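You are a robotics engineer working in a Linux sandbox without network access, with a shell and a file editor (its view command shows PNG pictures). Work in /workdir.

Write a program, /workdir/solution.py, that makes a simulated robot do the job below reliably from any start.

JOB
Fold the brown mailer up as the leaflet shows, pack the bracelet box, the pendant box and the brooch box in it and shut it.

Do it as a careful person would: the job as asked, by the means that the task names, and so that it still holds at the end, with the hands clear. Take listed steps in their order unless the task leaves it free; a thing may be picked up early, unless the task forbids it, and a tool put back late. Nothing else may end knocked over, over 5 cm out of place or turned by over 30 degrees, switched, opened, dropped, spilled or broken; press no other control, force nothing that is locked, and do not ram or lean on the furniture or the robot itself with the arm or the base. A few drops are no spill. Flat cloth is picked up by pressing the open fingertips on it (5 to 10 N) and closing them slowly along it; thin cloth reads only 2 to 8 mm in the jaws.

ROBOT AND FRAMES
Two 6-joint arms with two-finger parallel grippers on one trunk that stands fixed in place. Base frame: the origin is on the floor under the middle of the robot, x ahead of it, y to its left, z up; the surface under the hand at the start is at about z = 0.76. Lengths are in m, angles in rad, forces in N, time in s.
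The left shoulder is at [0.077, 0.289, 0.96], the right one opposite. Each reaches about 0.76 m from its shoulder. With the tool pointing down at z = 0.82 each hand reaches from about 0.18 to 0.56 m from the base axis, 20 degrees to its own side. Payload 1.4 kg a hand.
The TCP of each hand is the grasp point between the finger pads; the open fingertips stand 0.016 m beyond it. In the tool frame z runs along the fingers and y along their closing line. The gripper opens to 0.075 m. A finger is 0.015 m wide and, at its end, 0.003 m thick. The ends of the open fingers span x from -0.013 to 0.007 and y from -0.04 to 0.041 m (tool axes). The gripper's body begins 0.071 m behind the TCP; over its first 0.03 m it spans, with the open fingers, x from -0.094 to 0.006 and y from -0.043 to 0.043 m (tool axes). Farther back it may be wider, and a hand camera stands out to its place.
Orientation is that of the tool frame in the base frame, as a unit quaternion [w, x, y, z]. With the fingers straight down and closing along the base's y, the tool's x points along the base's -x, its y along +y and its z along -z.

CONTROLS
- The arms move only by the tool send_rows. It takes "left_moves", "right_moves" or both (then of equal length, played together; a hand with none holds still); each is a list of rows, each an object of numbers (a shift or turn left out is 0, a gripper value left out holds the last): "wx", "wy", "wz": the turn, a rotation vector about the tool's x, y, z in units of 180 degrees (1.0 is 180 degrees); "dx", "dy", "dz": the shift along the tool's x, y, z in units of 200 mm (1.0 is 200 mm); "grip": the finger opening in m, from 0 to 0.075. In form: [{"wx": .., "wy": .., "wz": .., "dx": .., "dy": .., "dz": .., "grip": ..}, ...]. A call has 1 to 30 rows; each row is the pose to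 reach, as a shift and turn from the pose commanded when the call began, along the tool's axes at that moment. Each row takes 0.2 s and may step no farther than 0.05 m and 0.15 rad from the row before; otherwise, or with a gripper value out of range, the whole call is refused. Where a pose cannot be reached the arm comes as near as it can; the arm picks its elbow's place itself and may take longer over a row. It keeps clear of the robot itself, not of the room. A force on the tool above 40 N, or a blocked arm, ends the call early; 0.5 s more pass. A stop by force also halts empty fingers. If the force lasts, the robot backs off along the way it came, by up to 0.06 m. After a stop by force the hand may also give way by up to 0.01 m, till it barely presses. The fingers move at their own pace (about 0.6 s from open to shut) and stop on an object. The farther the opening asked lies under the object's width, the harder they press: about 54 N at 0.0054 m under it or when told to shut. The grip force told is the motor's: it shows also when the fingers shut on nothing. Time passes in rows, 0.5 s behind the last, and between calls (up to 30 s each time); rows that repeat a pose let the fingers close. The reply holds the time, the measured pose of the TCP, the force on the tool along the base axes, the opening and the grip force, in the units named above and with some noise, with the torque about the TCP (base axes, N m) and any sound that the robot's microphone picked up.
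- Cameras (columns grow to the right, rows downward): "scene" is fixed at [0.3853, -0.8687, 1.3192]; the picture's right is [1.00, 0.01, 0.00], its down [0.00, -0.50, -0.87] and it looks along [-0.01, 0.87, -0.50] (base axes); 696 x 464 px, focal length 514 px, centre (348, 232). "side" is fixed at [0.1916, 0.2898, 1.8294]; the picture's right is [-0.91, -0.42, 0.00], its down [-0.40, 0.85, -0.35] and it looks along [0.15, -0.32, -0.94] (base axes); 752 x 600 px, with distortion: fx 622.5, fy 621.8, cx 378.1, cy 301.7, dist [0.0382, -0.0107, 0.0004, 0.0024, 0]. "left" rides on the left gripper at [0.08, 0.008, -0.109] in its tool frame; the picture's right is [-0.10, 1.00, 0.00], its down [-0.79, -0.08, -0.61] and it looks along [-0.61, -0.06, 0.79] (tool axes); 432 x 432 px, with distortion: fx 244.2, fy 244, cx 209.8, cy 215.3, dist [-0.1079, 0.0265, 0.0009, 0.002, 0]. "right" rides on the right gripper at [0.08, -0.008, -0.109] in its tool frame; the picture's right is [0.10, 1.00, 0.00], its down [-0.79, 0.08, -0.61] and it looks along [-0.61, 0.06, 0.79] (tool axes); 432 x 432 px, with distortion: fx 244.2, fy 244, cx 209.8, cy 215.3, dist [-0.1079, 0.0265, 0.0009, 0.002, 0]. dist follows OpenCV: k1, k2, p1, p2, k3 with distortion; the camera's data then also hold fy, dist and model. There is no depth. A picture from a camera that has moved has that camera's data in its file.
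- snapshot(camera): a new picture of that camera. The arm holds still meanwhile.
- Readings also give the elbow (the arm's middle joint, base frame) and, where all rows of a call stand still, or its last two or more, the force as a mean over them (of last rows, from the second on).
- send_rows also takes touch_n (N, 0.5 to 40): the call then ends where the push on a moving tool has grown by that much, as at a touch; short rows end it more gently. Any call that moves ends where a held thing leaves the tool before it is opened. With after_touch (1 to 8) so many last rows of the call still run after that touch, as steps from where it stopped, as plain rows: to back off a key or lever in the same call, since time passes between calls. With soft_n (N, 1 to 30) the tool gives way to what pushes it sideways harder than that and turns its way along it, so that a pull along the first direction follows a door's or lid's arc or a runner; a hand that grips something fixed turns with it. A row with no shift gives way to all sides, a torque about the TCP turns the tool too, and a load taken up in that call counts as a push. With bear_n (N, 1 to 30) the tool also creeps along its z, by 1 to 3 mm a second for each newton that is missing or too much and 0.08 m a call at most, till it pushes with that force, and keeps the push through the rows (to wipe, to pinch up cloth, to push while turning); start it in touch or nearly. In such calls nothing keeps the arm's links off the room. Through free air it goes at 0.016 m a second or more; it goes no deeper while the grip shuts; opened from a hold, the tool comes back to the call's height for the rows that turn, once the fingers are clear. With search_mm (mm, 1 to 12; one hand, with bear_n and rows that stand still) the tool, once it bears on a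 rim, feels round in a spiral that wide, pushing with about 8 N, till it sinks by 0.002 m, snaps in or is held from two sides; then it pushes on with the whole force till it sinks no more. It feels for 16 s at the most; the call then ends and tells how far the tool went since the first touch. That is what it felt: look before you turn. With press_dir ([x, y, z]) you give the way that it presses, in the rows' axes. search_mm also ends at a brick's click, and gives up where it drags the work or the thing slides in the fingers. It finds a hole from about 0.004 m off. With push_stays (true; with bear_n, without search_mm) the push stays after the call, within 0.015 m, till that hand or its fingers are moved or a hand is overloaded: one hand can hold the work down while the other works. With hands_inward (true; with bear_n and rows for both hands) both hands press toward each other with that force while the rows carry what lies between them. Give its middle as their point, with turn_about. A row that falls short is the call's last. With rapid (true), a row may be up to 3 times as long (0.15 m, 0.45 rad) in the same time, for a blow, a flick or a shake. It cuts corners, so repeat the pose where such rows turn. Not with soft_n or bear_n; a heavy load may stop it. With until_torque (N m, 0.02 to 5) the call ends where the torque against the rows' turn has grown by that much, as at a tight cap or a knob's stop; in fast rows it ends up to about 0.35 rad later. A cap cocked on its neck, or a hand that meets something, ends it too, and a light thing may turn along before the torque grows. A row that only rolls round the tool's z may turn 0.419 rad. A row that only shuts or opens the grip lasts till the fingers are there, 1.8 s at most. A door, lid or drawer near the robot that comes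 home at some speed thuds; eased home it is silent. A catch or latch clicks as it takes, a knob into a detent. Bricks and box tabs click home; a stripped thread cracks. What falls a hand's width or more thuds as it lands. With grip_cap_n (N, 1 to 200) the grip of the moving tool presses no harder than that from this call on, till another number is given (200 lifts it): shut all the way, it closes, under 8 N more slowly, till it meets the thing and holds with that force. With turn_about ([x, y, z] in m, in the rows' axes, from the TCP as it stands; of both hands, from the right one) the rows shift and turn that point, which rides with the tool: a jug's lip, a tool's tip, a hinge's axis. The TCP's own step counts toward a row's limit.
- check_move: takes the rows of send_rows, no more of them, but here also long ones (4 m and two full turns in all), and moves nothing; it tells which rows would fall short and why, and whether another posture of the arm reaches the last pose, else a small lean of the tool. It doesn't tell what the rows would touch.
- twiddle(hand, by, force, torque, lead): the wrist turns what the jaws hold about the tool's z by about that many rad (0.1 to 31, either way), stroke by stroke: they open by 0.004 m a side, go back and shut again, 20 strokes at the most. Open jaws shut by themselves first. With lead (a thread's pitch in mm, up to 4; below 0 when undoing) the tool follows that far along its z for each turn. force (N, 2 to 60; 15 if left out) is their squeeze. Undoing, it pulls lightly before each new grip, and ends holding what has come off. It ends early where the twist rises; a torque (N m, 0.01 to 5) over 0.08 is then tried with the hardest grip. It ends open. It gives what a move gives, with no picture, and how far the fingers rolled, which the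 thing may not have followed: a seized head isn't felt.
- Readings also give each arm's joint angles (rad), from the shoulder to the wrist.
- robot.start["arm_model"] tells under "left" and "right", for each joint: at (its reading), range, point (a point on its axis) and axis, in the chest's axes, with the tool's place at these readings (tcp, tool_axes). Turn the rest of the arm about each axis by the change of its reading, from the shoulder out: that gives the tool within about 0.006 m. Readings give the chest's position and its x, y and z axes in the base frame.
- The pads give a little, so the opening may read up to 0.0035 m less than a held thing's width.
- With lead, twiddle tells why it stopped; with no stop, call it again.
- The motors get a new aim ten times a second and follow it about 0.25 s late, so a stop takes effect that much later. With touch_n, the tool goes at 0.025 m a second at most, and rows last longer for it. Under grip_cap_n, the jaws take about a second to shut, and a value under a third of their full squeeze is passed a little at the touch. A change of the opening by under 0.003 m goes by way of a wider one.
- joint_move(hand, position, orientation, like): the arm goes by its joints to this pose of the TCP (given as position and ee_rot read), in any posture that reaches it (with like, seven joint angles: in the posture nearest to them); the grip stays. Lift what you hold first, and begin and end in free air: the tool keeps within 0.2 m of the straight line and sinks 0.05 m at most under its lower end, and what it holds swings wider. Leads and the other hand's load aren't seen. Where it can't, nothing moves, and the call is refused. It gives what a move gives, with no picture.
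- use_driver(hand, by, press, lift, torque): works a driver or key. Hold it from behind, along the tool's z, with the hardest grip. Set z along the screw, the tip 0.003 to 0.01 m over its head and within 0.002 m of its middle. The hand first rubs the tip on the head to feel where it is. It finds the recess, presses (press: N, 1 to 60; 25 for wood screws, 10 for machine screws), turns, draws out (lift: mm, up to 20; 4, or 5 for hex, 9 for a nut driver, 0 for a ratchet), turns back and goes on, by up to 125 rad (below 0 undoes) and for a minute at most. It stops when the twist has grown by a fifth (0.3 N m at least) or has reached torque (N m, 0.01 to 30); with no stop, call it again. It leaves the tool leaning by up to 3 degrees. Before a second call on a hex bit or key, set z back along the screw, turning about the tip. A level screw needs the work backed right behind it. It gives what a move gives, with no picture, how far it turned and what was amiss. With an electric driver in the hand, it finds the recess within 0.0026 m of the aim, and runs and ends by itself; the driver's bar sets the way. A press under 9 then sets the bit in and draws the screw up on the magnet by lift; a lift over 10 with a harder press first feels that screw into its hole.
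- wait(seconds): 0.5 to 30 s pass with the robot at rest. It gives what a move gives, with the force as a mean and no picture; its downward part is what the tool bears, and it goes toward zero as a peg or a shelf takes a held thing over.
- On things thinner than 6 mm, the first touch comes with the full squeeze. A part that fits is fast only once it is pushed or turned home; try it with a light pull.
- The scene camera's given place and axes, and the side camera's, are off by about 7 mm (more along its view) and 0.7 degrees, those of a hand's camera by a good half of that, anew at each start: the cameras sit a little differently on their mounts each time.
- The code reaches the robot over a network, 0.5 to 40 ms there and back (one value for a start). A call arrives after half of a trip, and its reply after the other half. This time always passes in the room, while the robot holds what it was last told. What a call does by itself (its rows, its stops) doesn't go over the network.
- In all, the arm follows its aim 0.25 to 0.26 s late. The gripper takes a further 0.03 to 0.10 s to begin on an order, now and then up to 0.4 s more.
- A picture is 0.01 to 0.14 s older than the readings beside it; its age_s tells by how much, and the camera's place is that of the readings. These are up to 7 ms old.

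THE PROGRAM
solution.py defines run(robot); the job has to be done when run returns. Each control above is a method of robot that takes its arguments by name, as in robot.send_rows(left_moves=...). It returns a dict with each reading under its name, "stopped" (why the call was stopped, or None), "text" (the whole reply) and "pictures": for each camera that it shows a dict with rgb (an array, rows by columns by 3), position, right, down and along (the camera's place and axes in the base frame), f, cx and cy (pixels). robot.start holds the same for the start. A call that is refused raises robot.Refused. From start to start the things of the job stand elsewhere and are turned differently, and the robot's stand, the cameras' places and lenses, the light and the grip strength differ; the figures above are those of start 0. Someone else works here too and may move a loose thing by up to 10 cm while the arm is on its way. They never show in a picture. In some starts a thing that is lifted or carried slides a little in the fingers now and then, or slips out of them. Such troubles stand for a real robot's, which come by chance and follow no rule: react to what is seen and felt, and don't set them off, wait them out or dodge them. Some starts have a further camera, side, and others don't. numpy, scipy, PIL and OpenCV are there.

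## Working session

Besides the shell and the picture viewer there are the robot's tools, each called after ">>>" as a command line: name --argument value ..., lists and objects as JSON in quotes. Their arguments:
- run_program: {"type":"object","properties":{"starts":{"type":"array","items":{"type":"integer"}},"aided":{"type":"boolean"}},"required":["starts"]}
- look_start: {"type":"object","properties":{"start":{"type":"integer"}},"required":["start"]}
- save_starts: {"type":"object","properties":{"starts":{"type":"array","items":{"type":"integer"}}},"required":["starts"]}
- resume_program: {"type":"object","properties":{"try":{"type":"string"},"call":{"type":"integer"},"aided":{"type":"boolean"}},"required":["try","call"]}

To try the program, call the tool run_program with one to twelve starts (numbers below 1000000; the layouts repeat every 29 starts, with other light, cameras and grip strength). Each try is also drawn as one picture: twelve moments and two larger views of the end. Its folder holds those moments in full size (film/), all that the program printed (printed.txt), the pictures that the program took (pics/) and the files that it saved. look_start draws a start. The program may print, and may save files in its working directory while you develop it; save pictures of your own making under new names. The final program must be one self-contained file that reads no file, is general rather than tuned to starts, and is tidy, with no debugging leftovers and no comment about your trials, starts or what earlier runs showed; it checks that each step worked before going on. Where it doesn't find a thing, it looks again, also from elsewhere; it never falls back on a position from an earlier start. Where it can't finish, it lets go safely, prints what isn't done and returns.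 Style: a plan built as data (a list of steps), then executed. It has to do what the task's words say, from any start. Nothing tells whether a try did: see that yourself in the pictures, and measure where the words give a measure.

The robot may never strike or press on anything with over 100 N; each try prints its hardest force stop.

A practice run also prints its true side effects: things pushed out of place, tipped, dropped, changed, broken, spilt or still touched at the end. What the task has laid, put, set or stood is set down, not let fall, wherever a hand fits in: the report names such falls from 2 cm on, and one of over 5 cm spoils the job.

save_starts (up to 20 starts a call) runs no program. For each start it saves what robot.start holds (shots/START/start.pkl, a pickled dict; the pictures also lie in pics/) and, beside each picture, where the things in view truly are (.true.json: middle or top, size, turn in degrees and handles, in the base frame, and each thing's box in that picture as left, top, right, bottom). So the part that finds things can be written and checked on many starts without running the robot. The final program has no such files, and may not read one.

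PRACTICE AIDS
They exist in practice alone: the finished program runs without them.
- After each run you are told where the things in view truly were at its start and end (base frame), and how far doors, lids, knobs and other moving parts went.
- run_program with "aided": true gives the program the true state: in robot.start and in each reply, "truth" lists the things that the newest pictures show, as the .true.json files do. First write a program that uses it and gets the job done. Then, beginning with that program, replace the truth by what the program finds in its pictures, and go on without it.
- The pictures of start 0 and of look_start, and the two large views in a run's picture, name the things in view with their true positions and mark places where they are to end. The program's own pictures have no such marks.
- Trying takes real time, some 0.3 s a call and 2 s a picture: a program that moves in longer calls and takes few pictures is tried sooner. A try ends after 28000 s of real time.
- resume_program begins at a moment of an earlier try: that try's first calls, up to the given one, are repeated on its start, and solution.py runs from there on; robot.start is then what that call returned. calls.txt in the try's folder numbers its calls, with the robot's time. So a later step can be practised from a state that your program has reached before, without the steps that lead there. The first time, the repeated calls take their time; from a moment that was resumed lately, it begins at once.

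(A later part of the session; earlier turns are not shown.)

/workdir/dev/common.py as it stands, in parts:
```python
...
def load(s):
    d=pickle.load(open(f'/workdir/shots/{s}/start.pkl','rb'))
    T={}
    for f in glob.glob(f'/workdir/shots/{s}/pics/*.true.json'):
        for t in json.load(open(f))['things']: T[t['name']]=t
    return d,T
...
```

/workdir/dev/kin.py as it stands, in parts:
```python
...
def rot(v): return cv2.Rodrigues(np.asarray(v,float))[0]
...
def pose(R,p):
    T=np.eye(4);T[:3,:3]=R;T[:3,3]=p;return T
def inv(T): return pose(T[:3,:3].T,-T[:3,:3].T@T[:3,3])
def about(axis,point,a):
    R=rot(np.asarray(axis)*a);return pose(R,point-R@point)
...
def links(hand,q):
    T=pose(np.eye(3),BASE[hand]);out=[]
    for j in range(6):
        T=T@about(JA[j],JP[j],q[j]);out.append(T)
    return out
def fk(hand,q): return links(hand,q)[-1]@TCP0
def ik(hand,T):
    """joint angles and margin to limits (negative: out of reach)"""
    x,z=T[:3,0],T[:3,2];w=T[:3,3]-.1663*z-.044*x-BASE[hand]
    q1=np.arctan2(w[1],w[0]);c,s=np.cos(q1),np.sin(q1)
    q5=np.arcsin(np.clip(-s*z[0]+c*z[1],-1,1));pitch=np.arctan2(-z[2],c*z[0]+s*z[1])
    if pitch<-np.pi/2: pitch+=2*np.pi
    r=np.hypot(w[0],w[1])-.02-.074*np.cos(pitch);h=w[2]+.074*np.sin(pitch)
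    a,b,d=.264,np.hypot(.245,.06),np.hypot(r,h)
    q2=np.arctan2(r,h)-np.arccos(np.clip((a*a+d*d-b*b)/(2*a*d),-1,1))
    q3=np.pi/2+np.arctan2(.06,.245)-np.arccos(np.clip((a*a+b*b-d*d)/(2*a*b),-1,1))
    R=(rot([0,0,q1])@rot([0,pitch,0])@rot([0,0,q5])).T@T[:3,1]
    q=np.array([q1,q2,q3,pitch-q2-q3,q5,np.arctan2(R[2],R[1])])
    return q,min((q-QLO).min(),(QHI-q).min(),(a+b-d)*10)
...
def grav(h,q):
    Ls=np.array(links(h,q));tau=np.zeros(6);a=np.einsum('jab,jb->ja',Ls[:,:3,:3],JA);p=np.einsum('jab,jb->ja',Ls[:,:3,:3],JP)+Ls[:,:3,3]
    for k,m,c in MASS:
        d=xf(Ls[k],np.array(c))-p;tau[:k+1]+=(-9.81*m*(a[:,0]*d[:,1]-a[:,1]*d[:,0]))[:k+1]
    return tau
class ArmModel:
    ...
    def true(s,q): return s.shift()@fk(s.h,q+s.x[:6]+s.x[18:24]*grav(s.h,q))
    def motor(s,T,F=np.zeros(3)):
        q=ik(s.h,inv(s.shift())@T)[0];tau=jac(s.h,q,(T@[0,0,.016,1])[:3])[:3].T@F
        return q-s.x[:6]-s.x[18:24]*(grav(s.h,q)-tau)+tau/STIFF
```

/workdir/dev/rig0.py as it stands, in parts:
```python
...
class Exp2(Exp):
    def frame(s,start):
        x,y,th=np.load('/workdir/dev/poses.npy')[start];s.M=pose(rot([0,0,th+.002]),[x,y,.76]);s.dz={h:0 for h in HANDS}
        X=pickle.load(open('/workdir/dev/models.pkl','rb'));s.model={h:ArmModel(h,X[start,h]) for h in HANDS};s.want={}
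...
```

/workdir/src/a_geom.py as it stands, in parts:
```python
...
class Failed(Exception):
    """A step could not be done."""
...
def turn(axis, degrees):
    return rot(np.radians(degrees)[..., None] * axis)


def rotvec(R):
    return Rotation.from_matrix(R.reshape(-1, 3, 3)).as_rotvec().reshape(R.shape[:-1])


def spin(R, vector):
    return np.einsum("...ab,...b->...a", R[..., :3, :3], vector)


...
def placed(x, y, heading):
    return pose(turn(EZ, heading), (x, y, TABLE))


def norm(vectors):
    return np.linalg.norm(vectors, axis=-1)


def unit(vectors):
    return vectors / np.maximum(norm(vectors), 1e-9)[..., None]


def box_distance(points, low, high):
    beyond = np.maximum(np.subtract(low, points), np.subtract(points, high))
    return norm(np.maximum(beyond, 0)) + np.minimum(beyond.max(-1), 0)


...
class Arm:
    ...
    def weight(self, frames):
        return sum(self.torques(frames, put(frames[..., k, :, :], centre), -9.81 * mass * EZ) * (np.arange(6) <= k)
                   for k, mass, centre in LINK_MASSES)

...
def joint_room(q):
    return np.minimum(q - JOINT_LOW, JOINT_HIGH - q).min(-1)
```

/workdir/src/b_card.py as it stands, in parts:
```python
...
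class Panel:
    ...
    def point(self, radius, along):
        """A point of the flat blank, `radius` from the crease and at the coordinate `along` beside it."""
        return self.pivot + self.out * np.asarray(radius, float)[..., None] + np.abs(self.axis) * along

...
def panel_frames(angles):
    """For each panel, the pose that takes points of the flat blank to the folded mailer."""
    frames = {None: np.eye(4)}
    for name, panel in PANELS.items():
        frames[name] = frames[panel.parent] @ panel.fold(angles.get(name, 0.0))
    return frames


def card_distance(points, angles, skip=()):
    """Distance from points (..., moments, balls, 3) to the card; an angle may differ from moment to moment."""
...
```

View /workdir/dev/avg.png

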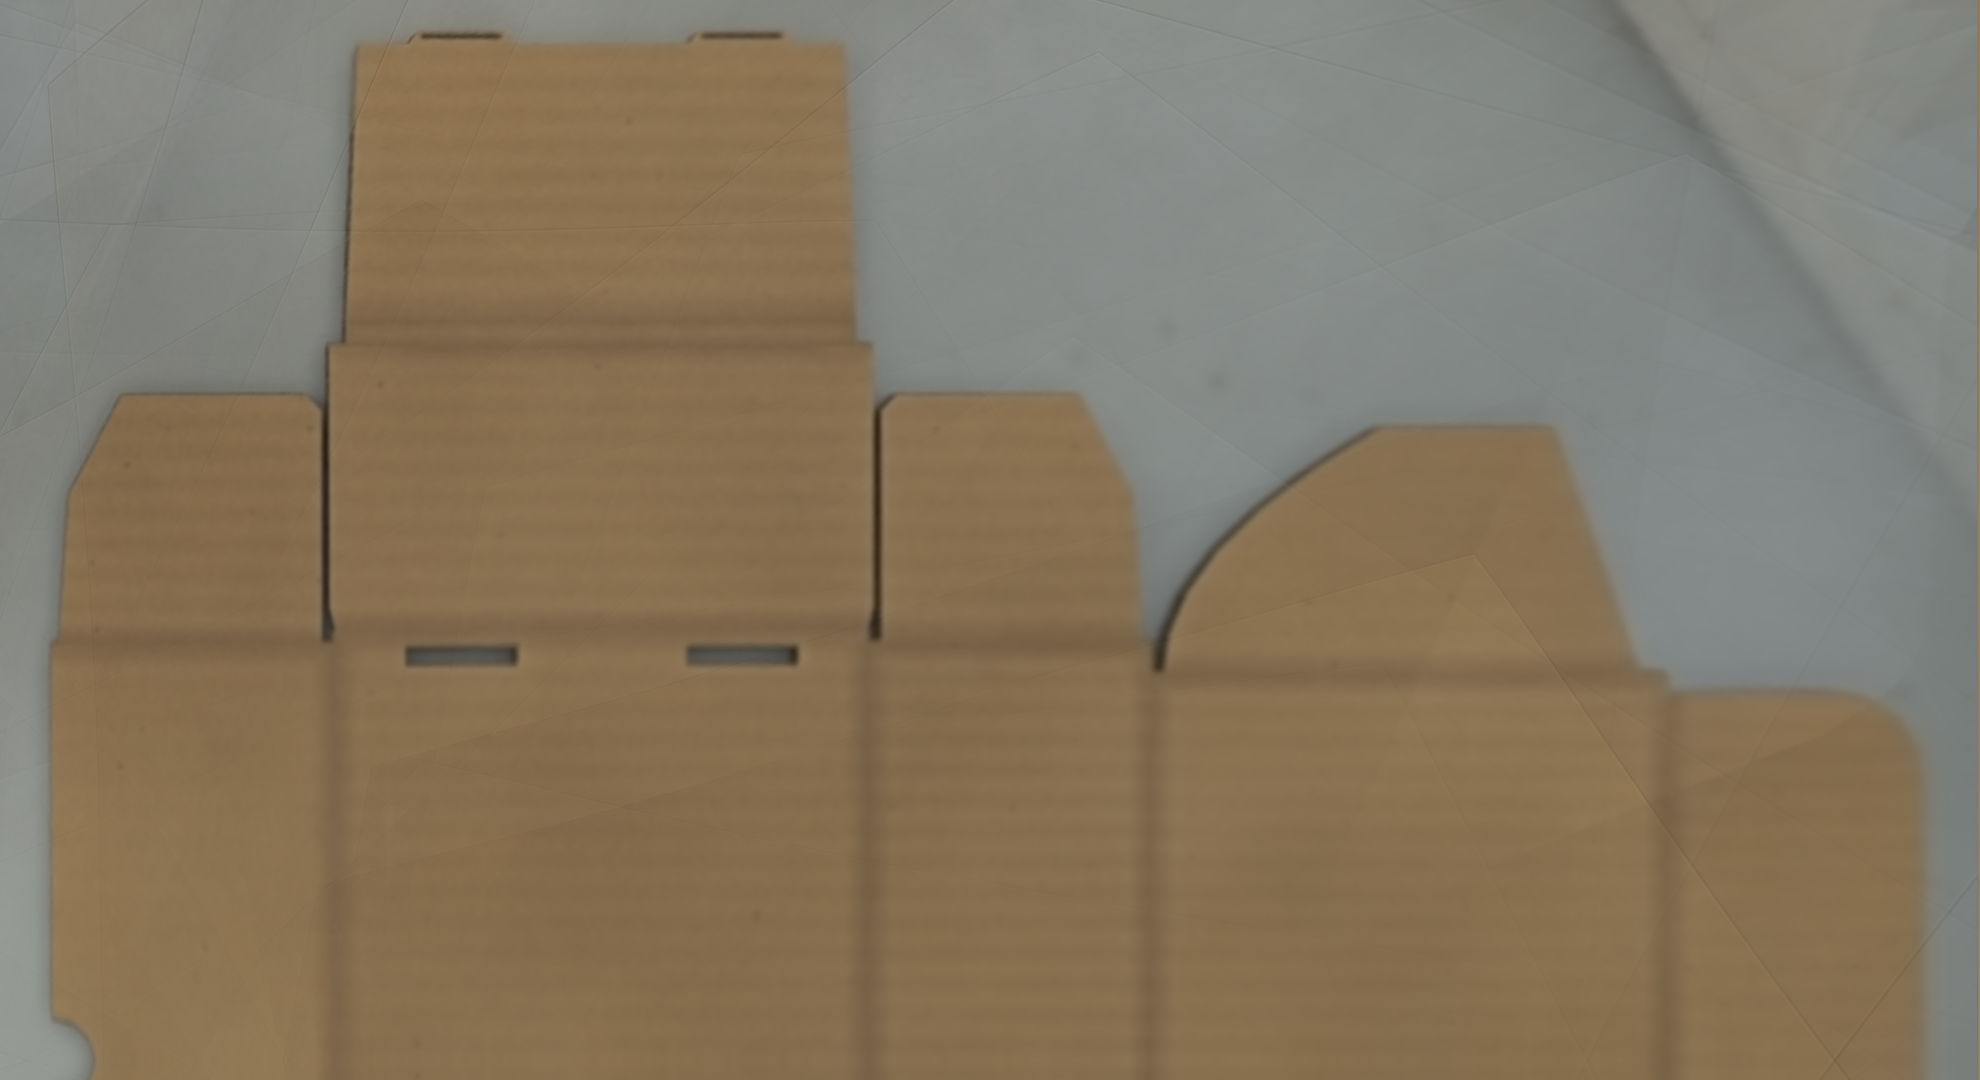

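```bash
cd /workdir/src; cat > d_motion.py <<'E'
# ---------------------------------------------------------------- moving without bumping into things

ROW_TIME = 0.2
ROBOT_BODY = [((-150, -470, 800), (165, 470, 858)), ((-40, -40, 850), (40, 40, 1600)),
              ((10, 250, 850), (125, 350, 1000)), ((10, -350, 850), (125, -250, 1000))]
BOX_SIZES = {"bracelet box": (150, 42, 19), "pendant box": (80, 54, 19), "brooch box": (54, 54, 19)}


def tight(room, least, plenty):
    """0 where there is plenty of room, 1 where there is just enough, and more below that."""
    return np.maximum((plenty - room) / (plenty - least), 0) ** 2


def choices(*ranges):
    return np.array(list(itertools.product(*ranges)), float).T


def pointing(roll, lean, towards):
    """Tool axes: fingers down, rolled, and with the wrist leaning towards that compass direction."""
    return turn(spin(turn(EZ, towards), EY), lean) @ turn(EZ, roll) @ DOWN


def tip_at(R, point, tip=TIP):
    return pose(R, point - spin(R, tip))


@dataclass
class Stroke:
    """The ways in which a hand could make one movement; poses and forces are in the mailer's frame."""
    side: str
    poses: np.ndarray  # ways x moments x 4 x 4
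    cost: np.ndarray
    gaps: np.ndarray = 0.0
    forces: np.ndarray = 0.0
    angles: dict = field(default_factory=dict)
    touches: tuple = ()

    def __post_init__(self):
        moments = self.poses.shape[-3]
        self.gaps = np.broadcast_to(self.gaps, moments).astype(float)
        self.forces = np.broadcast_to(self.forces, (moments, 3)).astype(float)

    def way(self, index):
        return replace(self, poses=self.poses[index], cost=self.cost[index])


class Rig:
    """The two arms and what is known about the things around them."""

    def __init__(self, robot):
        self.robot = robot
        self.reply = robot.start
        self.arms = {side: Arm(side) for side in SIGN}
        self.random = np.random.default_rng(0)
        self.place = None
        self.angles = {name: 0.0 for name in PANELS if name != "floor"}
        self.boxes = {}
        self.carried = {}
        for side in SIGN:
            self.take_readings_as_aim(side)

    @property
    def frame(self):
        return placed(*self.place)

    def read_pose(self, side):
        w, x, y, z = self.reply[f"{side}_ee_rot"]
        return pose(Rotation.from_quat([x, y, z, w]).as_matrix(), np.multiply(self.reply[f"{side}_position"], 1000))

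    def read_joints(self, side):
        return self.arms[side].ik(self.read_pose(side))

    def read_force(self, side):
        """The push of that hand on its work, in the mailer's axes."""
        return -spin(inv(self.frame), self.reply.get(f"{side}_mean force", self.reply[f"{side}_force"]))

    def read_gap(self, side):
        return self.reply[f"{side}_opening"] * 1000

    def hand(self, side):
        """Where that hand is, in the mailer's frame."""
        return inv(self.frame) @ self.arms[side].true(self.read_joints(side))

    def take_readings_as_aim(self, side):
        arm = self.arms[side]
        arm.aim, arm.force = self.read_pose(side), np.zeros(3)
        arm.pose = arm.true(self.read_joints(side))

    def wait(self, seconds):
        self.reply = self.robot.wait(seconds=seconds)

    def play(self, tracks, rest=0, **options):
        """Sends rows of motor angles and finger gaps for one or both arms."""
        count = max(len(q) for q, _ in tracks.values())
        order = np.minimum(np.arange(count + rest), count - 1)
        for part in np.array_split(order, -(-len(order) // 30)):
            moves = {}
            for side, (q, gaps) in tracks.items():
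                arm = self.arms[side]
                aims = arm.fk(np.clip(q[part], JOINT_LOW + .004, JOINT_HIGH - .004))
                steps = inv(arm.aim) @ aims
                rows = np.c_[rotvec(steps[:, :3, :3]) / np.pi, steps[:, :3, 3] / 200, np.clip(gaps[part] / 1000, 0, .075)]
                moves[f"{side}_moves"] = [dict(zip(("wx", "wy", "wz", "dx", "dy", "dz", "grip"), row))
                                          for row in rows.tolist()]
                arm.aim, arm.gap = aims[-1], gaps[part[-1]]
            try:
                self.reply = self.robot.send_rows(**moves, **options)
                trouble = self.reply["stopped"] or next((v for k, v in self.reply.items() if "out of reach" in k), None)
            except self.robot.Refused as refusal:
                trouble = str(refusal)
            if trouble:
                for side in tracks:
                    self.settle(side)
                raise Failed(f"the arm was stopped: {trouble}")

    def settle(self, side):
        """Makes the arm's aim the place where it is, after a move was cut short."""
        try:
            self.reply = self.robot.joint_move(hand=side, position=list(self.reply[f"{side}_position"]),
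                                               orientation=list(self.reply[f"{side}_ee_rot"]))
        except self.robot.Refused:
            pass
        self.take_readings_as_aim(side)

    def glide(self, goals, speed=60, rest=0, **options):
        """Moves hands in step through (poses, gaps, forces) given in the mailer's frame."""
        keys, spans = {}, 1e-3
        for side, (poses, gaps, forces) in goals.items():
            arm = self.arms[side]
            poses = np.concatenate([[arm.pose], self.frame @ np.reshape(poses, (-1, 4, 4))])
            gaps = np.r_[arm.gap, np.broadcast_to(arm.gap if gaps is None else gaps, len(poses) - 1)]
            forces = np.r_[[arm.force], np.broadcast_to(spin(self.frame, forces), (len(poses) - 1, 3))]
            aims = arm.fk(arm.motor(poses, forces))
            steps = inv(aims[:-1]) @ aims[1:]
            spans = np.maximum(spans, np.max([norm(steps[:, :3, 3]) / speed, norm(rotvec(steps[:, :3, :3])) / .55,
                                              np.abs(np.diff(gaps)) / 60], 0))
            keys[side] = poses, gaps, forces
        times = np.r_[0, np.cumsum(spans)]
        at = np.interp(np.linspace(0, times[-1], int(times[-1] / ROW_TIME) + 2)[1:], times, np.arange(len(times)))
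        i = np.minimum(at.astype(int), len(spans) - 1)
        share = (at - i)[:, None]
        tracks = {}
        for side, (poses, gaps, forces) in keys.items():
            arm = self.arms[side]
            steps = inv(poses[i]) @ poses[i + 1]
            dense = poses[i] @ pose(rot(rotvec(steps[:, :3, :3]) * share), steps[:, :3, 3] * share)
            tracks[side] = (arm.motor(dense, forces[i] + (forces[i + 1] - forces[i]) * share),
                            np.interp(at, np.arange(len(gaps)), gaps))
            arm.pose, arm.force = poses[-1], forces[-1]
        self.play(tracks, rest, **options)

    def move(self, side, poses, gaps=None, forces=(0, 0, 0), **options):
        self.glide({side: (poses, gaps, forces)}, **options)

    def follow(self, stroke, part, **options):
        self.move(stroke.side, stroke.poses[part], stroke.gaps[part], stroke.forces[part], **options)

    def grip(self, side, gap, **options):
        arm = self.arms[side]
        self.play({side: (arm.ik(arm.aim)[None], np.array([gap], float))}, rest=3, **options)

    def crowding(self, side, poses, gaps, angles=None, touches=(), spare=0):
        """How cramped a hand is at each of its poses (base frame), and the balls that cover its arm there."""
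        balls = self.arms[side].balls(poses, gaps)
        local = put(inv(self.frame), balls)
        angles = {**self.angles, **(angles or {})}
        body = np.min([box_distance(balls, *box) for box in ROBOT_BODY], 0)
        loose = np.concatenate([card_distance(local[..., :FINGERS, :], angles, touches),
                                card_distance(local[..., FINGERS:, :], angles)], -1)
        for name, where in self.boxes.items():
            if name not in touches:
                half = np.divide(BOX_SIZES[name], 2)
                loose = np.minimum(loose, box_distance(put(inv(where), balls), -half, half))
        low = local[..., 2] - BALL_RADII
        if "table" in touches:
            low = low[..., FINGER_ENDS:]
        return (tight((body - BALL_RADII).min(-1), 16, 26) + tight(low.min(-1), 3, 8 + spare)
                + tight((loose - BALL_RADII).min(-1), 2, 8 + spare)), balls

    @staticmethod
    def elbowing(balls, others):
        square = ((balls ** 2).sum(-1)[..., :, None] + (others ** 2).sum(-1)[..., None, :]
                  - 2 * balls @ np.swapaxes(others, -1, -2))
        apart = np.sqrt(np.maximum(square, 0)) - BALL_RADII[:, None] - BALL_RADII
        return tight(apart.min((-1, -2)), 18, 35)

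    def rate(self, stroke, keep=60):
        """The best ways of a stroke: their numbers, how cramped they are and the balls that they sweep."""
        moments = stroke.poses.shape[1]
        some = np.unique(np.linspace(0, moments - 1, min(moments, 14)).round().astype(int))
        poses = self.frame @ stroke.poses[:, some]
        q = self.arms[stroke.side].motor(poses, spin(self.frame, stroke.forces[some]))
        strain = tight(joint_room(q).min(1), .02, .14)
        ways = np.argsort(stroke.cost + strain)[:8 * keep]
        angles = {name: a[some] if np.size(a) == moments > 1 else a for name, a in stroke.angles.items()}
        crowding, balls = self.crowding(stroke.side, poses[ways], stroke.gaps[some], angles, stroke.touches)
        cramp = strain[ways] + crowding.max(1)
        best = np.argsort(stroke.cost[ways] + cramp)[:keep]
        return ways[best], cramp[best], balls[best]

    def choose(self, first, *others, limit=4.0):
        """Picks a way for a stroke of one hand and for the strokes that the other hand makes meanwhile."""
        ways, cramp, balls = self.rate(first)
        total, picks = first.cost[ways] + cramp, []
        for stroke in others:
            its_ways, its_cramp, its_balls = self.rate(stroke, 30)
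            pair = its_cramp + np.array([self.elbowing(its_balls, b).max(1) for b in balls])
            best = (pair + stroke.cost[its_ways]).argmin(1)
            pair = pair[np.arange(len(ways)), best]
            total, cramp = total + pair + stroke.cost[its_ways[best]], np.maximum(cramp, pair)
            picks.append(its_ways[best])
        best = total.argmin()
        self.cramp = cramp[best], total[best]
        if cramp[best] > limit:
            raise Failed("there is no room for the hands")
        return [first.way(ways[best])] + [stroke.way(pick[best]) for stroke, pick in zip(others, picks)]

    def travel(self, side, goal, gap):
        """Takes a hand through free air to a pose in the mailer's frame, round whatever is in the way."""
        arm, other = self.arms[side], self.arms[OTHER[side]]
        goal = self.frame @ goal
        low, high = JOINT_LOW + .01, JOINT_HIGH - .01
        start, end = arm.ik(arm.aim), np.clip(arm.motor(goal), low, high)
        others = other.balls(other.pose, other.gap)

        def route(bows, share):
            waves = np.sin(np.pi * share[:, None] * np.arange(1, 5))
            return np.clip(start + (end - start) * share[:, None] + waves @ bows, low, high)

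        def opening(share):
            return np.interp(share, (.25, .75), (arm.gap, gap))

        share = np.linspace(0, 1, 26)
        bows, spread = np.zeros((4, 6)), np.array([.25, .25, .25, .3, .3, .2]) / np.arange(1, 5)[:, None]
        for attempt in range(24):
            tries = bows + self.random.normal(size=(24, 4, 6)) * spread * np.linspace(0, 1, 24)[:, None, None] ** 2
            q = route(tries if attempt else tries[:1], share)
            poses = arm.true(q)
            cramp, balls = self.crowding(side, poses, opening(share), spare=16)
            cramp += self.elbowing(balls, others) + self.load_crowding(side, poses) + tight(joint_room(q), 0, .05)
            cramp = np.sqrt(cramp)
            excused = np.maximum(cramp[:, :1] - 6 * share, cramp[:, -1:] - 6 * share[::-1])
            worst = np.maximum(cramp - np.maximum(excused, 0), 0)
            best = (worst.max(1) + worst.mean(1) + .2 * norm(np.diff(q, axis=1)).sum(1)).argmin()
            bows = tries[best]
            if worst[best].max() < .15 + .03 * attempt:
                break
        if worst[best].max() > 1:
            raise Failed(f"there is no free way for the {side} hand")
        share = np.linspace(0, 1, 200)
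        q = route(bows, share)
        steps = inv(arm.fk(q[:-1])) @ arm.fk(q[1:])
        spans = np.max([norm(steps[:, :3, 3]) / 220, norm(rotvec(steps[:, :3, :3])) / .68,
                        np.abs(np.diff(q, axis=0)).max(1) / .9], 0)
        times = np.r_[0, np.cumsum(spans + 1e-3)]
        share = np.interp(np.linspace(0, times[-1], int(times[-1] / ROW_TIME) + 2)[1:], times, share)
        arm.pose, arm.force = goal, np.zeros(3)
        self.play({side: (route(bows, share), opening(share))})

    def load_crowding(self, side, poses):
        """How near a carried box comes to the card, the table and the robot."""
        if side not in self.carried:
            return 0
        name, held = self.carried[side]
        corners = choices((-.5, -.25, 0, .25, .5), (-.5, .5), (-.5,)).T * BOX_SIZES[name]
        points = put((poses @ held)[..., None, :, :], corners)
        room = np.min([card_distance(put(inv(self.frame), points), self.angles), points[..., 2] - TABLE - 20,
                       box_distance(points, *ROBOT_BODY[0])], 0)
        return tight(room.min(-1), 8, 30)

    def begin(self, stroke):
        self.travel(stroke.side, stroke.poses[0], stroke.gaps[0])

    def feel_down(self, side, target):
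        """Lowers the fingertips until they bear on something; gives how far above the target that was, or None."""
        self.move(side, pose(p=6 * EZ) @ target, rest=3)
        idle = np.clip(self.read_force(side)[2], -1, 1)
        for height in np.arange(3, -5, -1.25):
            self.move(side, pose(p=height * EZ) @ target, rest=2)
            push = idle - self.read_force(side)[2]
            if push > 2.2:
                return self.hand(side)[2, 3] - target[2, 3] + .14 * push
        return None

    def press(self, hold, force):
        """Sets the fingertips on the card and presses it to the table."""
        side, target = hold.side, hold.poses[0]
        self.travel(side, target @ pose(p=-35 * EZ), hold.gaps[0])
        height = self.feel_down(side, target)
        if height is None:
            raise Failed(f"the {side} hand does not feel the card")
        hold.poses = pose(p=height * EZ) @ hold.poses
        hold.forces[0] = -.6 * force * EZ
        for _ in range(4):
            self.follow(hold, 0, rest=3)
            missing = -force * EZ - self.read_force(side)
            if abs(missing[2]) < 2 and norm(missing[:2]) < 1.5:
                break
            hold.forces[0] += np.clip(.8 * missing, -8, 8)

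    def let_go(self, hold):
        self.move(hold.side, hold.poses[0], rest=1)
        self.move(hold.side, [pose(p=6 * EZ) @ hold.poses[0], hold.poses[0] @ pose(p=-35 * EZ)])


E
cat > e_strokes.py <<'E'
# ---------------------------------------------------------------- movements that fold card

YIELD = 0.8  # N mm of moment that bend one mm of crease


def compass(vector):
    return np.degrees(np.arctan2(vector[1], vector[0]))


def holding(side, spots, *strokes, on="floor"):
    """Shut fingertips standing on the card, clear of all that the other hand's strokes swing about."""
    spot, roll, lean, towards = choices(range(len(spots)), range(-135, 181, 45), (0, 15, 28, 40, 52), range(0, 360, 30))
    wanted = (lean > 0) | (towards == 0)
    spot, roll, lean, towards = spot[wanted].astype(int), roll[wanted], lean[wanted], towards[wanted]
    points = np.c_[np.array(spots)[spot], CARD + 2.5 * np.sin(np.radians(lean))]
    names = {name for stroke in strokes for name in stroke.angles}
    swings = {name: np.concatenate([np.resize(s.angles.get(name, 0.0), len(s.gaps)) for s in strokes]) for name in names}
    return Stroke(side, tip_at(pointing(roll, lean, towards), points)[:, None], (lean / 70) ** 2 + .1 * spot,
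                  angles=swings, touches=(on, "table"))


def prying(side, name, radius, alongs, push, top, touches):
    """One open finger's pad pushes on a flat panel's cut edge and carries it up by friction."""
    panel, gap = PANELS[name], 40
    along, flip, tilt, slant = choices(alongs, (0, 180), (8,), range(-40, 41, 10))
    R = turn(panel.out, slant) @ turn(panel.axis, -tilt) @ turn(EZ, compass(panel.axis) + flip) @ DOWN
    pad = TIP + np.sign(R[:, :, 1] @ panel.out)[:, None] * EY * gap / 2
    swing = np.r_[0, 0, 0, np.linspace(0, top, 9), top, top]
    reach = radius + np.r_[7, 7, -3, [-3] * 9, 4, 25]
    fold = panel.fold(swing)
    points = put(fold, panel.point(reach, along[:, None, None]))
    points[..., 2] += 3 * np.abs(np.sin(np.radians(slant)))[:, None] - CARD / 2
    points[:, 0, 2] += 35
    forces = -spin(fold, panel.out) * np.r_[0, 0, .2, [1] * 9, 0, 0][:, None] * push
    forces[2:4, 2] -= (1.5, 3.5)
    return Stroke(side, tip_at(turn(panel.axis, .25 * swing) @ R[:, None], points, pad[:, None]),
                  (slant / 50) ** 2 + np.abs(along - alongs[0]) / 200, gap, forces, {name: swing}, (*touches, "table"))


def sweeping(side, name, angles, radius, along, span, leans, directions, touches, entry):
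    """Shut fingertips push on a panel's outer face and swing it through a span of angles."""
    panel = PANELS[name]
    base = panel_frames(angles)[panel.parent]
    roll, lean, towards = choices(range(-150, 181, 30), leans, directions)
    swing = np.r_[span[0], np.linspace(*span, 13)]
    fold = base @ panel.fold(swing)
    points = put(fold, panel.point(radius, along) - 3 * EZ)
    points[:, 2] = np.maximum(points[:, 2], 4)
    points[0] += entry
    forces = spin(fold, EZ) * YIELD * np.ptp(panel.outline @ panel.axis) / radius * np.r_[0, 0, [1] * 12][:, None]
    R = pointing(roll, lean, towards)
    blunt = np.maximum(R[:, :, 0] @ unit(np.array(entry, float)), 0)
    cost = ((lean - leans[0]) / 30) ** 2 + ((towards - directions[0]) / 70) ** 2 + blunt ** 2
    return Stroke(side, tip_at(R[:, None], points), cost, 0, forces, {name: swing}, (*touches, "table"))


E
cat > f_job.py <<'E'
# ---------------------------------------------------------------- the job

class Job(Rig):
    def note(self, *a): pass

    def pry(self, stroke, hold):
        side = stroke.side
        self.begin(stroke)
        height = self.feel_down(side, stroke.poses[1])
        poses, forces = pose(p=(-3 if height is None else height) * EZ) @ stroke.poses, stroke.forces.copy()
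        if height is None:
            forces[:4, 2] = 0
        brace = hold.forces[0] - .4 * forces * (1, 1, 0)
        for part in (slice(1, 4), slice(4, 8), slice(8, 12), slice(12, 14)):
            self.glide({side: (poses[part], None, forces[part]),
                        hold.side: (hold.poses[[0] * len(poses[part])], None, brace[part])}, speed=40, rest=2)
            self.note("pry", side, poses[part][-1])

    def sweep(self, stroke, dwell=6):
        self.begin(stroke)
        self.follow(stroke, slice(1, 2), rest=2)
        self.note("in", stroke.side, stroke.poses[1])
        self.follow(stroke, slice(2, 7), rest=2)
        self.note("half", stroke.side, stroke.poses[6])
        self.follow(stroke, slice(7, None))
        self.wait(dwell)
        self.note("top", stroke.side, stroke.poses[-1])
        self.move(stroke.side, stroke.poses[:5:-1])
        self.note("back", stroke.side, stroke.poses[6])

    def back_wall(self, side="left"):
        s = SIGN[side]
        pry = prying(side, "back wall", 68.5, (122 * s,), 12, 42, (f"{side} back ear", "back wall", f"{side} lid wing"))
        hold, pry = self.choose(holding(OTHER[side], [(x, y * s) for y in (95, 75) for x in (0, -30)], pry), pry)
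        self.note("plan")
        self.press(hold, 25)
        self.pry(pry, hold)
        self.let_go(hold)

    def back_over(self, side="left"):
        s = SIGN[side]
        sweep = sweeping(side, "back wall", self.angles, 148, 142 * s, (1, 140), (50, 42, 58),
                         np.array([90, 75, 105, 120, 60, 135]) * s, (f"{side} lid wing",), (0, 40 * s, 15))
        hold, sweep = self.choose(holding(OTHER[side], [(x, -y * s) for x in (-25, -40) for y in (30, 60, 90)], sweep), sweep)
        self.note("plan")
        self.press(hold, 22)
        self.sweep(sweep)
        self.move(side, pose(p=(0, 40 * s, 0)) @ sweep.poses[6])
        self.let_go(hold)

    def front_wall(self, side="left"):
        s = SIGN[side]
        pry = prying(side, "front wall", 70.8, (25 * s, 45 * s), 13, 42, ("front wall",))
        sweep = sweeping(side, "front wall", self.angles, 56, 50 * s, (1, 140), (35, 25, 45),
                         np.array([150, 170, 130, 110]) * s, ("front wall",), (-30, 0, 15))
        hold, pry, sweep = self.choose(holding(OTHER[side], [(x, y * s) for y in (10, -10, -30) for x in (15, 30)], pry, sweep), pry, sweep)
        self.note("plan")
        self.press(hold, 25)
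        self.pry(pry, hold)
        self.sweep(sweep)
        self.let_go(hold)

    def park(self):
        for side, s in SIGN.items():
            self.travel(side, inv(self.frame) @ pose(DOWN, (270, 400 * s if s > 0 else -250, 980)), WIDE)


E
cd ../dev; cat > build.sh <<'E'
cat /workdir/src/[a-z]_*.py > /workdir/dev/sol.py
E
sh build.sh; cat > dry.py <<'E'
import sys,time,pickle
from sol import *
np.set_printoptions(precision=2,suppress=True,linewidth=170)
P=np.load('/workdir/dev/poses.npy')
class Stop(Exception): pass
class Fake:
    Refused=Stop
    def __init__(s): s.start={'left_position':[.3,.3,.98],'right_position':[.3,-.3,.98],'left_ee_rot':[0,0,1,0],'right_ee_rot':[0,0,1,0]}
def describe(T):
    z=T[:3,2];lean=np.degrees(np.arccos(-z[2]));tw=compass(-z);R=turn(spin(turn(EZ,tw),EY),-lean)@T[:3,:3]
    return f"r{compass(-R[:,0]):.0f} l{lean:.0f} t{tw:.0f} @{put(T,TIP).round().astype(int)}"
class Dry(Job):
    def choose(s,*a,**k):
        k['limit']=1e9;s.out=Job.choose(s,*a,**k);raise Stop
def dry(place,fn,*a,angles={},**k):
    j=Dry(Fake());j.place=np.array(place,float);j.angles.update(angles)
    try: getattr(j,fn)(*a,**k)
    except Stop: pass
    return j
def show(place,fn,*a,**k):
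    j=dry(place,fn,*a,**k);print(np.round(place),fn,a,np.array(j.cramp),' | '.join(describe(s.poses[min(1,len(s.poses)-1)]) for s in j.out))
E
python3 - <<'E'
from dry import *
import kin
a=Arm('left');q=np.array([.2,.3,-.2,1.,.3,.4]);print(a.ik(a.fk(q)),a.fk(q)[:3,3],kin.fk('left',q)[:3,3]*1000,a.weight(a.links(q)),kin.grav('left',q))
t=time.time()
for pl in ((383,129,-8),(280,190,-1),(340,190,-21),(310,170,19),(400,30,-19),(400,120,29),(400,230,-12)):
    for fn in ('back_wall','back_over'):
        for side in SIGN: show(pl,fn,side)
for pl in ((383,129,-8),(400,120,10),(400,200,10),(400,30,0)):
    for side in SIGN: show(pl,'front_wall',side,angles={'back wall':82})
print(time.time()-t)
E
```

```text
[ 0.2  0.3 -0.2  1.   0.3  0.4] [ 453.71  446.66 1026.04] [ 453.71  446.66 1026.04] [ 0.    8.57  6.06  1.02 -0.18  0.  ] [ 0.    8.57  6.06  1.02 -0.18  0.  ]
[383 129  -8] back_wall ('left',) [0.   0.15] r-45 l15 t-120 @[-30  95   3] | r90 l8 t-0 @[122 122   3]
[383 129  -8] back_wall ('right',) [0.   0.21] r-90 l15 t-150 @[  0 -95   3] | r91 l21 t-68 @[ 122 -123    4]
[383 129  -8] back_over ('left',) [8.41 9.12] r-45 l40 t-120 @[-25 -90   4] | r-30 l50 t120 @[215 142   4]
[383 129  -8] back_over ('right',) [8.09 8.41] r90 l40 t150 @[-25  30   4] | r0 l50 t-90 @[ 215 -142    4]
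[280 190  -1] back_wall ('left',) [0.01 0.17] r135 l28 t-90 @[ 0 95  4] | r90 l8 t-0 @[122 122   3]
[280 190  -1] back_wall ('right',) [0.   0.21] r-90 l15 t-150 @[  0 -95   3] | r91 l21 t-68 @[ 122 -123    4]
[280 190  -1] back_over ('left',) [15.98 16.39] r-45 l28 t-120 @[-25 -90   4] | r30 l50 t105 @[215 142   4]
[280 190  -1] back_over ('right',) [9.   9.36] r45 l28 t90 @[-25  90   4] | r0 l50 t-90 @[ 215 -142    4]
[340 190 -21] back_wall ('left',) [0.  0.3] r180 l28 t-90 @[-30  95   4] | r89 l13 t51 @[122 122   3]
[340 190 -21] back_wall ('right',) [0.   0.09] r-90 l15 t180 @[  0 -95   3] | r91 l13 t-51 @[ 122 -122    3]
[340 190 -21] back_over ('left',) [17.65 18.39] r135 l40 t-150 @[-25 -30   4] | r-0 l50 t135 @[215 142   4]
[340 190 -21] back_over ('right',) [8.09 8.41] r90 l40 t150 @[-25  30   4] | r0 l50 t-90 @[ 215 -142    4]
[310 170  19] back_wall ('left',) [0.   0.16] r135 l28 t-90 @[ 0 95  4] | r90 l8 t-0 @[122 122   3]
[310 170  19] back_wall ('right',) [19.16 19.8 ] r-135 l0 t-180 @[  0 -95   3] | r-87 l41 t-78 @[ 122 -124    4]
[310 170  19] back_over ('left',) [4.82 5.54] r-45 l40 t-120 @[-25 -90   4] | r-30 l50 t90 @[215 142   4]
[310 170  19] back_over ('right',) [12.78 13.32] r90 l28 t90 @[-25  90   4] | r30 l50 t-120 @[ 215 -142    4]
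[400  30 -19] back_wall ('left',) [49.75 49.84] r135 l15 t-90 @[ 0 95  3] | r89 l13 t51 @[122 122   3]
[400  30 -19] back_wall ('right',) [0.   0.05] r-90 l15 t150 @[  0 -95   3] | r90 l8 t-0 @[ 122 -122    3]
[400  30 -19] back_over ('left',) [8.98 9.72] r135 l40 t180 @[-25 -30   4] | r-30 l50 t135 @[215 142   4]
[400  30 -19] back_over ('right',) [8.09 8.41] r90 l40 t150 @[-25  30   4] | r0 l50 t-90 @[ 215 -142    4]
[400 120  29] back_wall ('left',) [0.01 0.1 ] r135 l15 t-150 @[ 0 95  3] | r89 l13 t51 @[122 122   3]
[400 120  29] back_wall ('right',) [46.5  46.71] r-135 l15 t90 @[  0 -95   3] | r-89 l21 t-68 @[ 122 -123    4]
[400 120  29] back_over ('left',) [4.55 5.08] r-90 l40 t180 @[-25 -90   4] | r-0 l50 t90 @[215 142   4]
[400 120  29] back_over ('right',) [ 9.01 10.25] r180 l40 t180 @[-25  30   4] | r120 l58 t-135 @[ 215 -142    4]
[400 230 -12] back_wall ('left',) [0.01 0.56] r135 l52 t-90 @[ 0 95  5] | r-90 l8 t-0 @[122 122   3]
[400 230 -12] back_wall ('right',) [0.   0.69] r45 l15 t120 @[  0 -95   3] | r93 l41 t-78 @[ 122 -124    4]
[400 230 -12] back_over ('left',) [0.93 2.27] r135 l40 t180 @[-40 -90   4] | r-60 l50 t135 @[215 142   4]
[400 230 -12] back_over ('right',) [8.09 8.41] r90 l40 t150 @[-25  30   4] | r0 l50 t-90 @[ 215 -142    4]
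[383 129  -8] front_wall ('left',) [0.04 0.82] r90 l28 t-90 @[15 10  4] | r91 l13 t129 @[-124   45    3] | r90 l25 t110 @[-123   50    4]
[383 129  -8] front_wall ('right',) [0.75 3.28] r0 l28 t150 @[ 15 -10   4] | r87 l41 t-102 @[-124  -47    4] | r-30 l25 t-110 @[-123  -50    4]
[400 120  10] front_wall ('left',) [0.55 2.45] r90 l28 t-120 @[ 30 -30   4] | r-88 l31 t106 @[-124   46    4] | r60 l25 t110 @[-123   50    4]
[400 120  10] front_wall ('right',) [0.51 1.66] r0 l28 t150 @[15 10  4] | r88 l31 t-106 @[-124  -46    4] | r90 l35 t-110 @[-123  -50    4]
[400 200  10] front_wall ('left',) [0.55 2.13] r90 l28 t-120 @[ 30 -30   4] | r91 l13 t129 @[-124   45    3] | r60 l25 t110 @[-123   50    4]
[400 200  10] front_wall ('right',) [0.51 1.66] r0 l28 t150 @[15 10  4] | r88 l31 t-106 @[-124  -46    4] | r90 l35 t-110 @[-123  -50    4]
[400  30   0] front_wall ('left',) [0.51 1.96] r0 l28 t-150 @[ 15 -10   4] | r-88 l31 t106 @[-124   46    4] | r60 l25 t130 @[-123   50    4]
[400  30   0] front_wall ('right',) [0.51 1.89] r0 l28 t150 @[15 10  4] | r88 l31 t-106 @[-124  -46    4] | r-60 l25 t-130 @[-123  -50    4]
24.490476608276367
```

```bash
cd /workdir/dev; sed -i 's/(0, 15, 28, 40, 52), range(0, 360, 30))/(0, 15, 28, 40, 50, 58), range(0, 360, 20))/' ../src/e_strokes.py
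sed -i 's/for x in (-25, -40) for y in (30, 60, 90)\]/for x in (-30, -45) for y in (90,)]/' ../src/f_job.py; sh build.sh
cat >> dry.py <<'E'
def why(j):
    B=[]
    for s in j.out:
        T=j.frame@s.poses;a=j.arms[s.side];q=a.motor(T,spin(j.frame,s.forces));b=a.balls(T,s.gaps);B.append(b);l=put(inv(j.frame),b);an={**j.angles,**s.angles}
        m=np.minimum(q-JOINT_LOW,JOINT_HIGH-q);f=lambda d:(round(float(d.min()),2),*map(int,np.unravel_index(d.argmin(),d.shape)))
        o=[]
        for n in PANELS:
            d=card_distance(l,an,[k for k in PANELS if k!=n])-BALL_RADII
            if n in s.touches: d[:,:FINGERS]=99
            if d.min()<7: o.append((n,f(d)))
        print('   ',s.side,'joint',f(m),'plate',f(box_distance(b,*ROBOT_BODY[0])-BALL_RADII),'table',f((l[...,2]-BALL_RADII)[:,FINGER_ENDS:]),o,'arm',f(norm(b[:,:,None]-B[0][:,None])-BALL_RADII-BALL_RADII[:,None]) if len(B)>1 else '')
def show(place,fn,*a,**k):
    j=dry(place,fn,*a,**k);print(np.round(place),fn,a,np.array(j.cramp),' | '.join(describe(s.poses[min(1,len(s.poses)-1)]) for s in j.out))
    if j.cramp[0]>.5: why(j)
E
python3 - <<'E'
from dry import *
for pl in ((383,129,-8),(280,190,-1),(340,190,-21),(310,170,19),(400,30,-19),(400,120,29),(400,230,-12)):
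    for fn in ('back_over',):
        for side in SIGN: show(pl,fn,side)
show((400,120,10),'front_wall','left',angles={'back wall':82})
E
```

```text
[383 129  -8] back_over ('left',) [2.02 2.82] r-45 l50 t-120 @[-45 -90   5] | r-30 l50 t120 @[215 142   4]
    right joint (0.3, 0, 5) plate (25.41, 0, 35) table (17.14, 0, 20) [('right outer wall', (6.2, 0, 5)), ('right lid wing', (-0.53, 13, 26))] arm 
    left joint (0.46, 0, 2) plate (85.88, 13, 35) table (18.36, 1, 25) [] arm (246.89, 13, 1, 0)
[383 129  -8] back_over ('right',) [0.02 0.45] r90 l40 t160 @[-45  90   4] | r0 l50 t-90 @[ 215 -142    4]
[280 190  -1] back_over ('left',) [5.16 5.64] r-45 l40 t-100 @[-45 -90   4] | r30 l50 t105 @[215 142   4]
    right joint (0.2, 0, 5) plate (23.19, 0, 35) table (21.25, 0, 20) [('right outer wall', (6.96, 0, 5)), ('right lid wing', (-5.53, 11, 38))] arm 
    left joint (0.23, 0, 3) plate (52.34, 13, 26) table (16.43, 1, 22) [] arm (247.27, 13, 1, 0)
[280 190  -1] back_over ('right',) [6.35 6.78] r90 l40 t100 @[-45  90   4] | r0 l50 t-90 @[ 215 -142    4]
    left joint (0.54, 0, 2) plate (19.25, 0, 26) table (11.49, 0, 22) [('lid', (-3.76, 12, 35)), ('tuck flap', (0.69, 12, 35)), ('left outer wall', (5.34, 0, 4)), ('left lid wing', (-6.57, 13, 24))] arm 
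    right joint (0.66, 13, 2) plate (64.56, 13, 1) table (24.5, 1, 1) [] arm (240.7, 12, 0, 35)
[340 190 -21] back_over ('left',) [11.78 12.87] r180 l58 t-60 @[-30 -90   5] | r-0 l50 t135 @[215 142   4]
    right joint (0.54, 0, 5) plate (27.01, 0, 32) table (21.63, 0, 0) [('right back ear', (-12.59, 5, 35)), ('right lid wing', (-6.73, 10, 38))] arm 
    left joint (0.57, 11, 3) plate (66.52, 13, 35) table (27.03, 1, 0) [] arm (247.19, 13, 1, 1)
[340 190 -21] back_over ('right',) [2.55 2.88] r90 l40 t180 @[-30  90   4] | r0 l50 t-90 @[ 215 -142    4]
    left joint (0.24, 0, 2) plate (50.71, 0, 35) table (31.07, 0, 0) [('lid', (-1.11, 13, 24)), ('left lid wing', (-1.58, 13, 24))] arm 
    right joint (0.57, 13, 2) plate (57.98, 13, 24) table (24.5, 1, 1) [] arm (146.33, 13, 0, 35)
[310 170  19] back_over ('left',) [1.1 1.9] r135 l50 t-120 @[-45 -90   5] | r-30 l50 t90 @[215 142   4]
    right joint (0.5, 0, 5) plate (15.98, 0, 32) table (25.92, 0, 0) [('right lid wing', (6.12, 13, 24))] arm 
    left joint (0.35, 8, 3) plate (38.46, 13, 35) table (26.06, 1, 0) [] arm (234.17, 13, 1, 30)
[310 170  19] back_over ('right',) [8.1  8.44] r45 l28 t80 @[-30  90   4] | r30 l50 t-120 @[ 215 -142    4]
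    left joint (0.46, 0, 2) plate (44.87, 0, 26) table (29.93, 0, 2) [('lid', (-1.09, 12, 35)), ('tuck flap', (-0.71, 12, 35)), ('left back ear', (-0.72, 9, 30)), ('left lid wing', (-9.07, 11, 33))] arm 
    right joint (0.44, 1, 2) plate (67.96, 13, 35) table (18.36, 1, 25) [] arm (231.98, 12, 0, 35)
[400  30 -19] back_over ('left',) [1.85 2.69] r135 l40 t180 @[-45 -90   4] | r-30 l50 t135 @[215 142   4]
    right joint (0.85, 0, 4) plate (12.4, 0, 34) table (16.2, 0, 22) [] arm 
    left joint (0.53, 0, 2) plate (135.53, 13, 35) table (12.0, 1, 25) [] arm (132.36, 13, 24, 38)
[400  30 -19] back_over ('right',) [0.   0.43] r90 l40 t180 @[-45  90   4] | r0 l50 t-90 @[ 215 -142    4]
[400 120  29] back_over ('left',) [0.02 0.45] r-90 l40 t-160 @[-45 -90   4] | r-0 l50 t90 @[215 142   4]
[400 120  29] back_over ('right',) [5.39 6.63] r-135 l40 t180 @[-30  90   4] | r120 l58 t-135 @[ 215 -142    4]
    left joint (0.64, 0, 2) plate (27.93, 0, 34) table (16.2, 0, 20) [('tuck flap', (-5.93, 13, 39))] arm 
    right joint (0.19, 0, 5) plate (148.83, 13, 32) table (19.76, 1, 0) [] arm (83.68, 13, 31, 38)
[400 230 -12] back_over ('left',) [0.1  1.23] r135 l50 t-120 @[-45 -90   5] | r-60 l50 t135 @[215 142   4]
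[400 230 -12] back_over ('right',) [2.55 2.88] r90 l40 t180 @[-30  90   4] | r0 l50 t-90 @[ 215 -142    4]
    left joint (0.39, 0, 2) plate (94.11, 0, 40) table (31.07, 0, 0) [('lid', (-1.11, 13, 24)), ('left lid wing', (-1.58, 13, 24))] arm 
    right joint (0.41, 1, 2) plate (87.97, 13, 35) table (24.5, 1, 1) [] arm (146.33, 13, 0, 35)
[400 120  10] front_wall ('left',) [0.55 2.15] r0 l28 t-140 @[15 10  4] | r-88 l31 t106 @[-124   46    4] | r60 l25 t110 @[-123   50    4]
    right joint (1.09, 0, 1) plate (112.04, 0, 35) table (38.46, 0, 1) [('front wall', (5.45, 27, 15))] arm 
    left joint (0.32, 1, 2) plate (41.65, 1, 24) table (35.97, 1, 1) [] arm (33.35, 2, 31, 35)
    left joint (0.18, 0, 2) plate (18.57, 0, 26) table (33.33, 1, 2) [] arm (47.83, 13, 11, 26)
```

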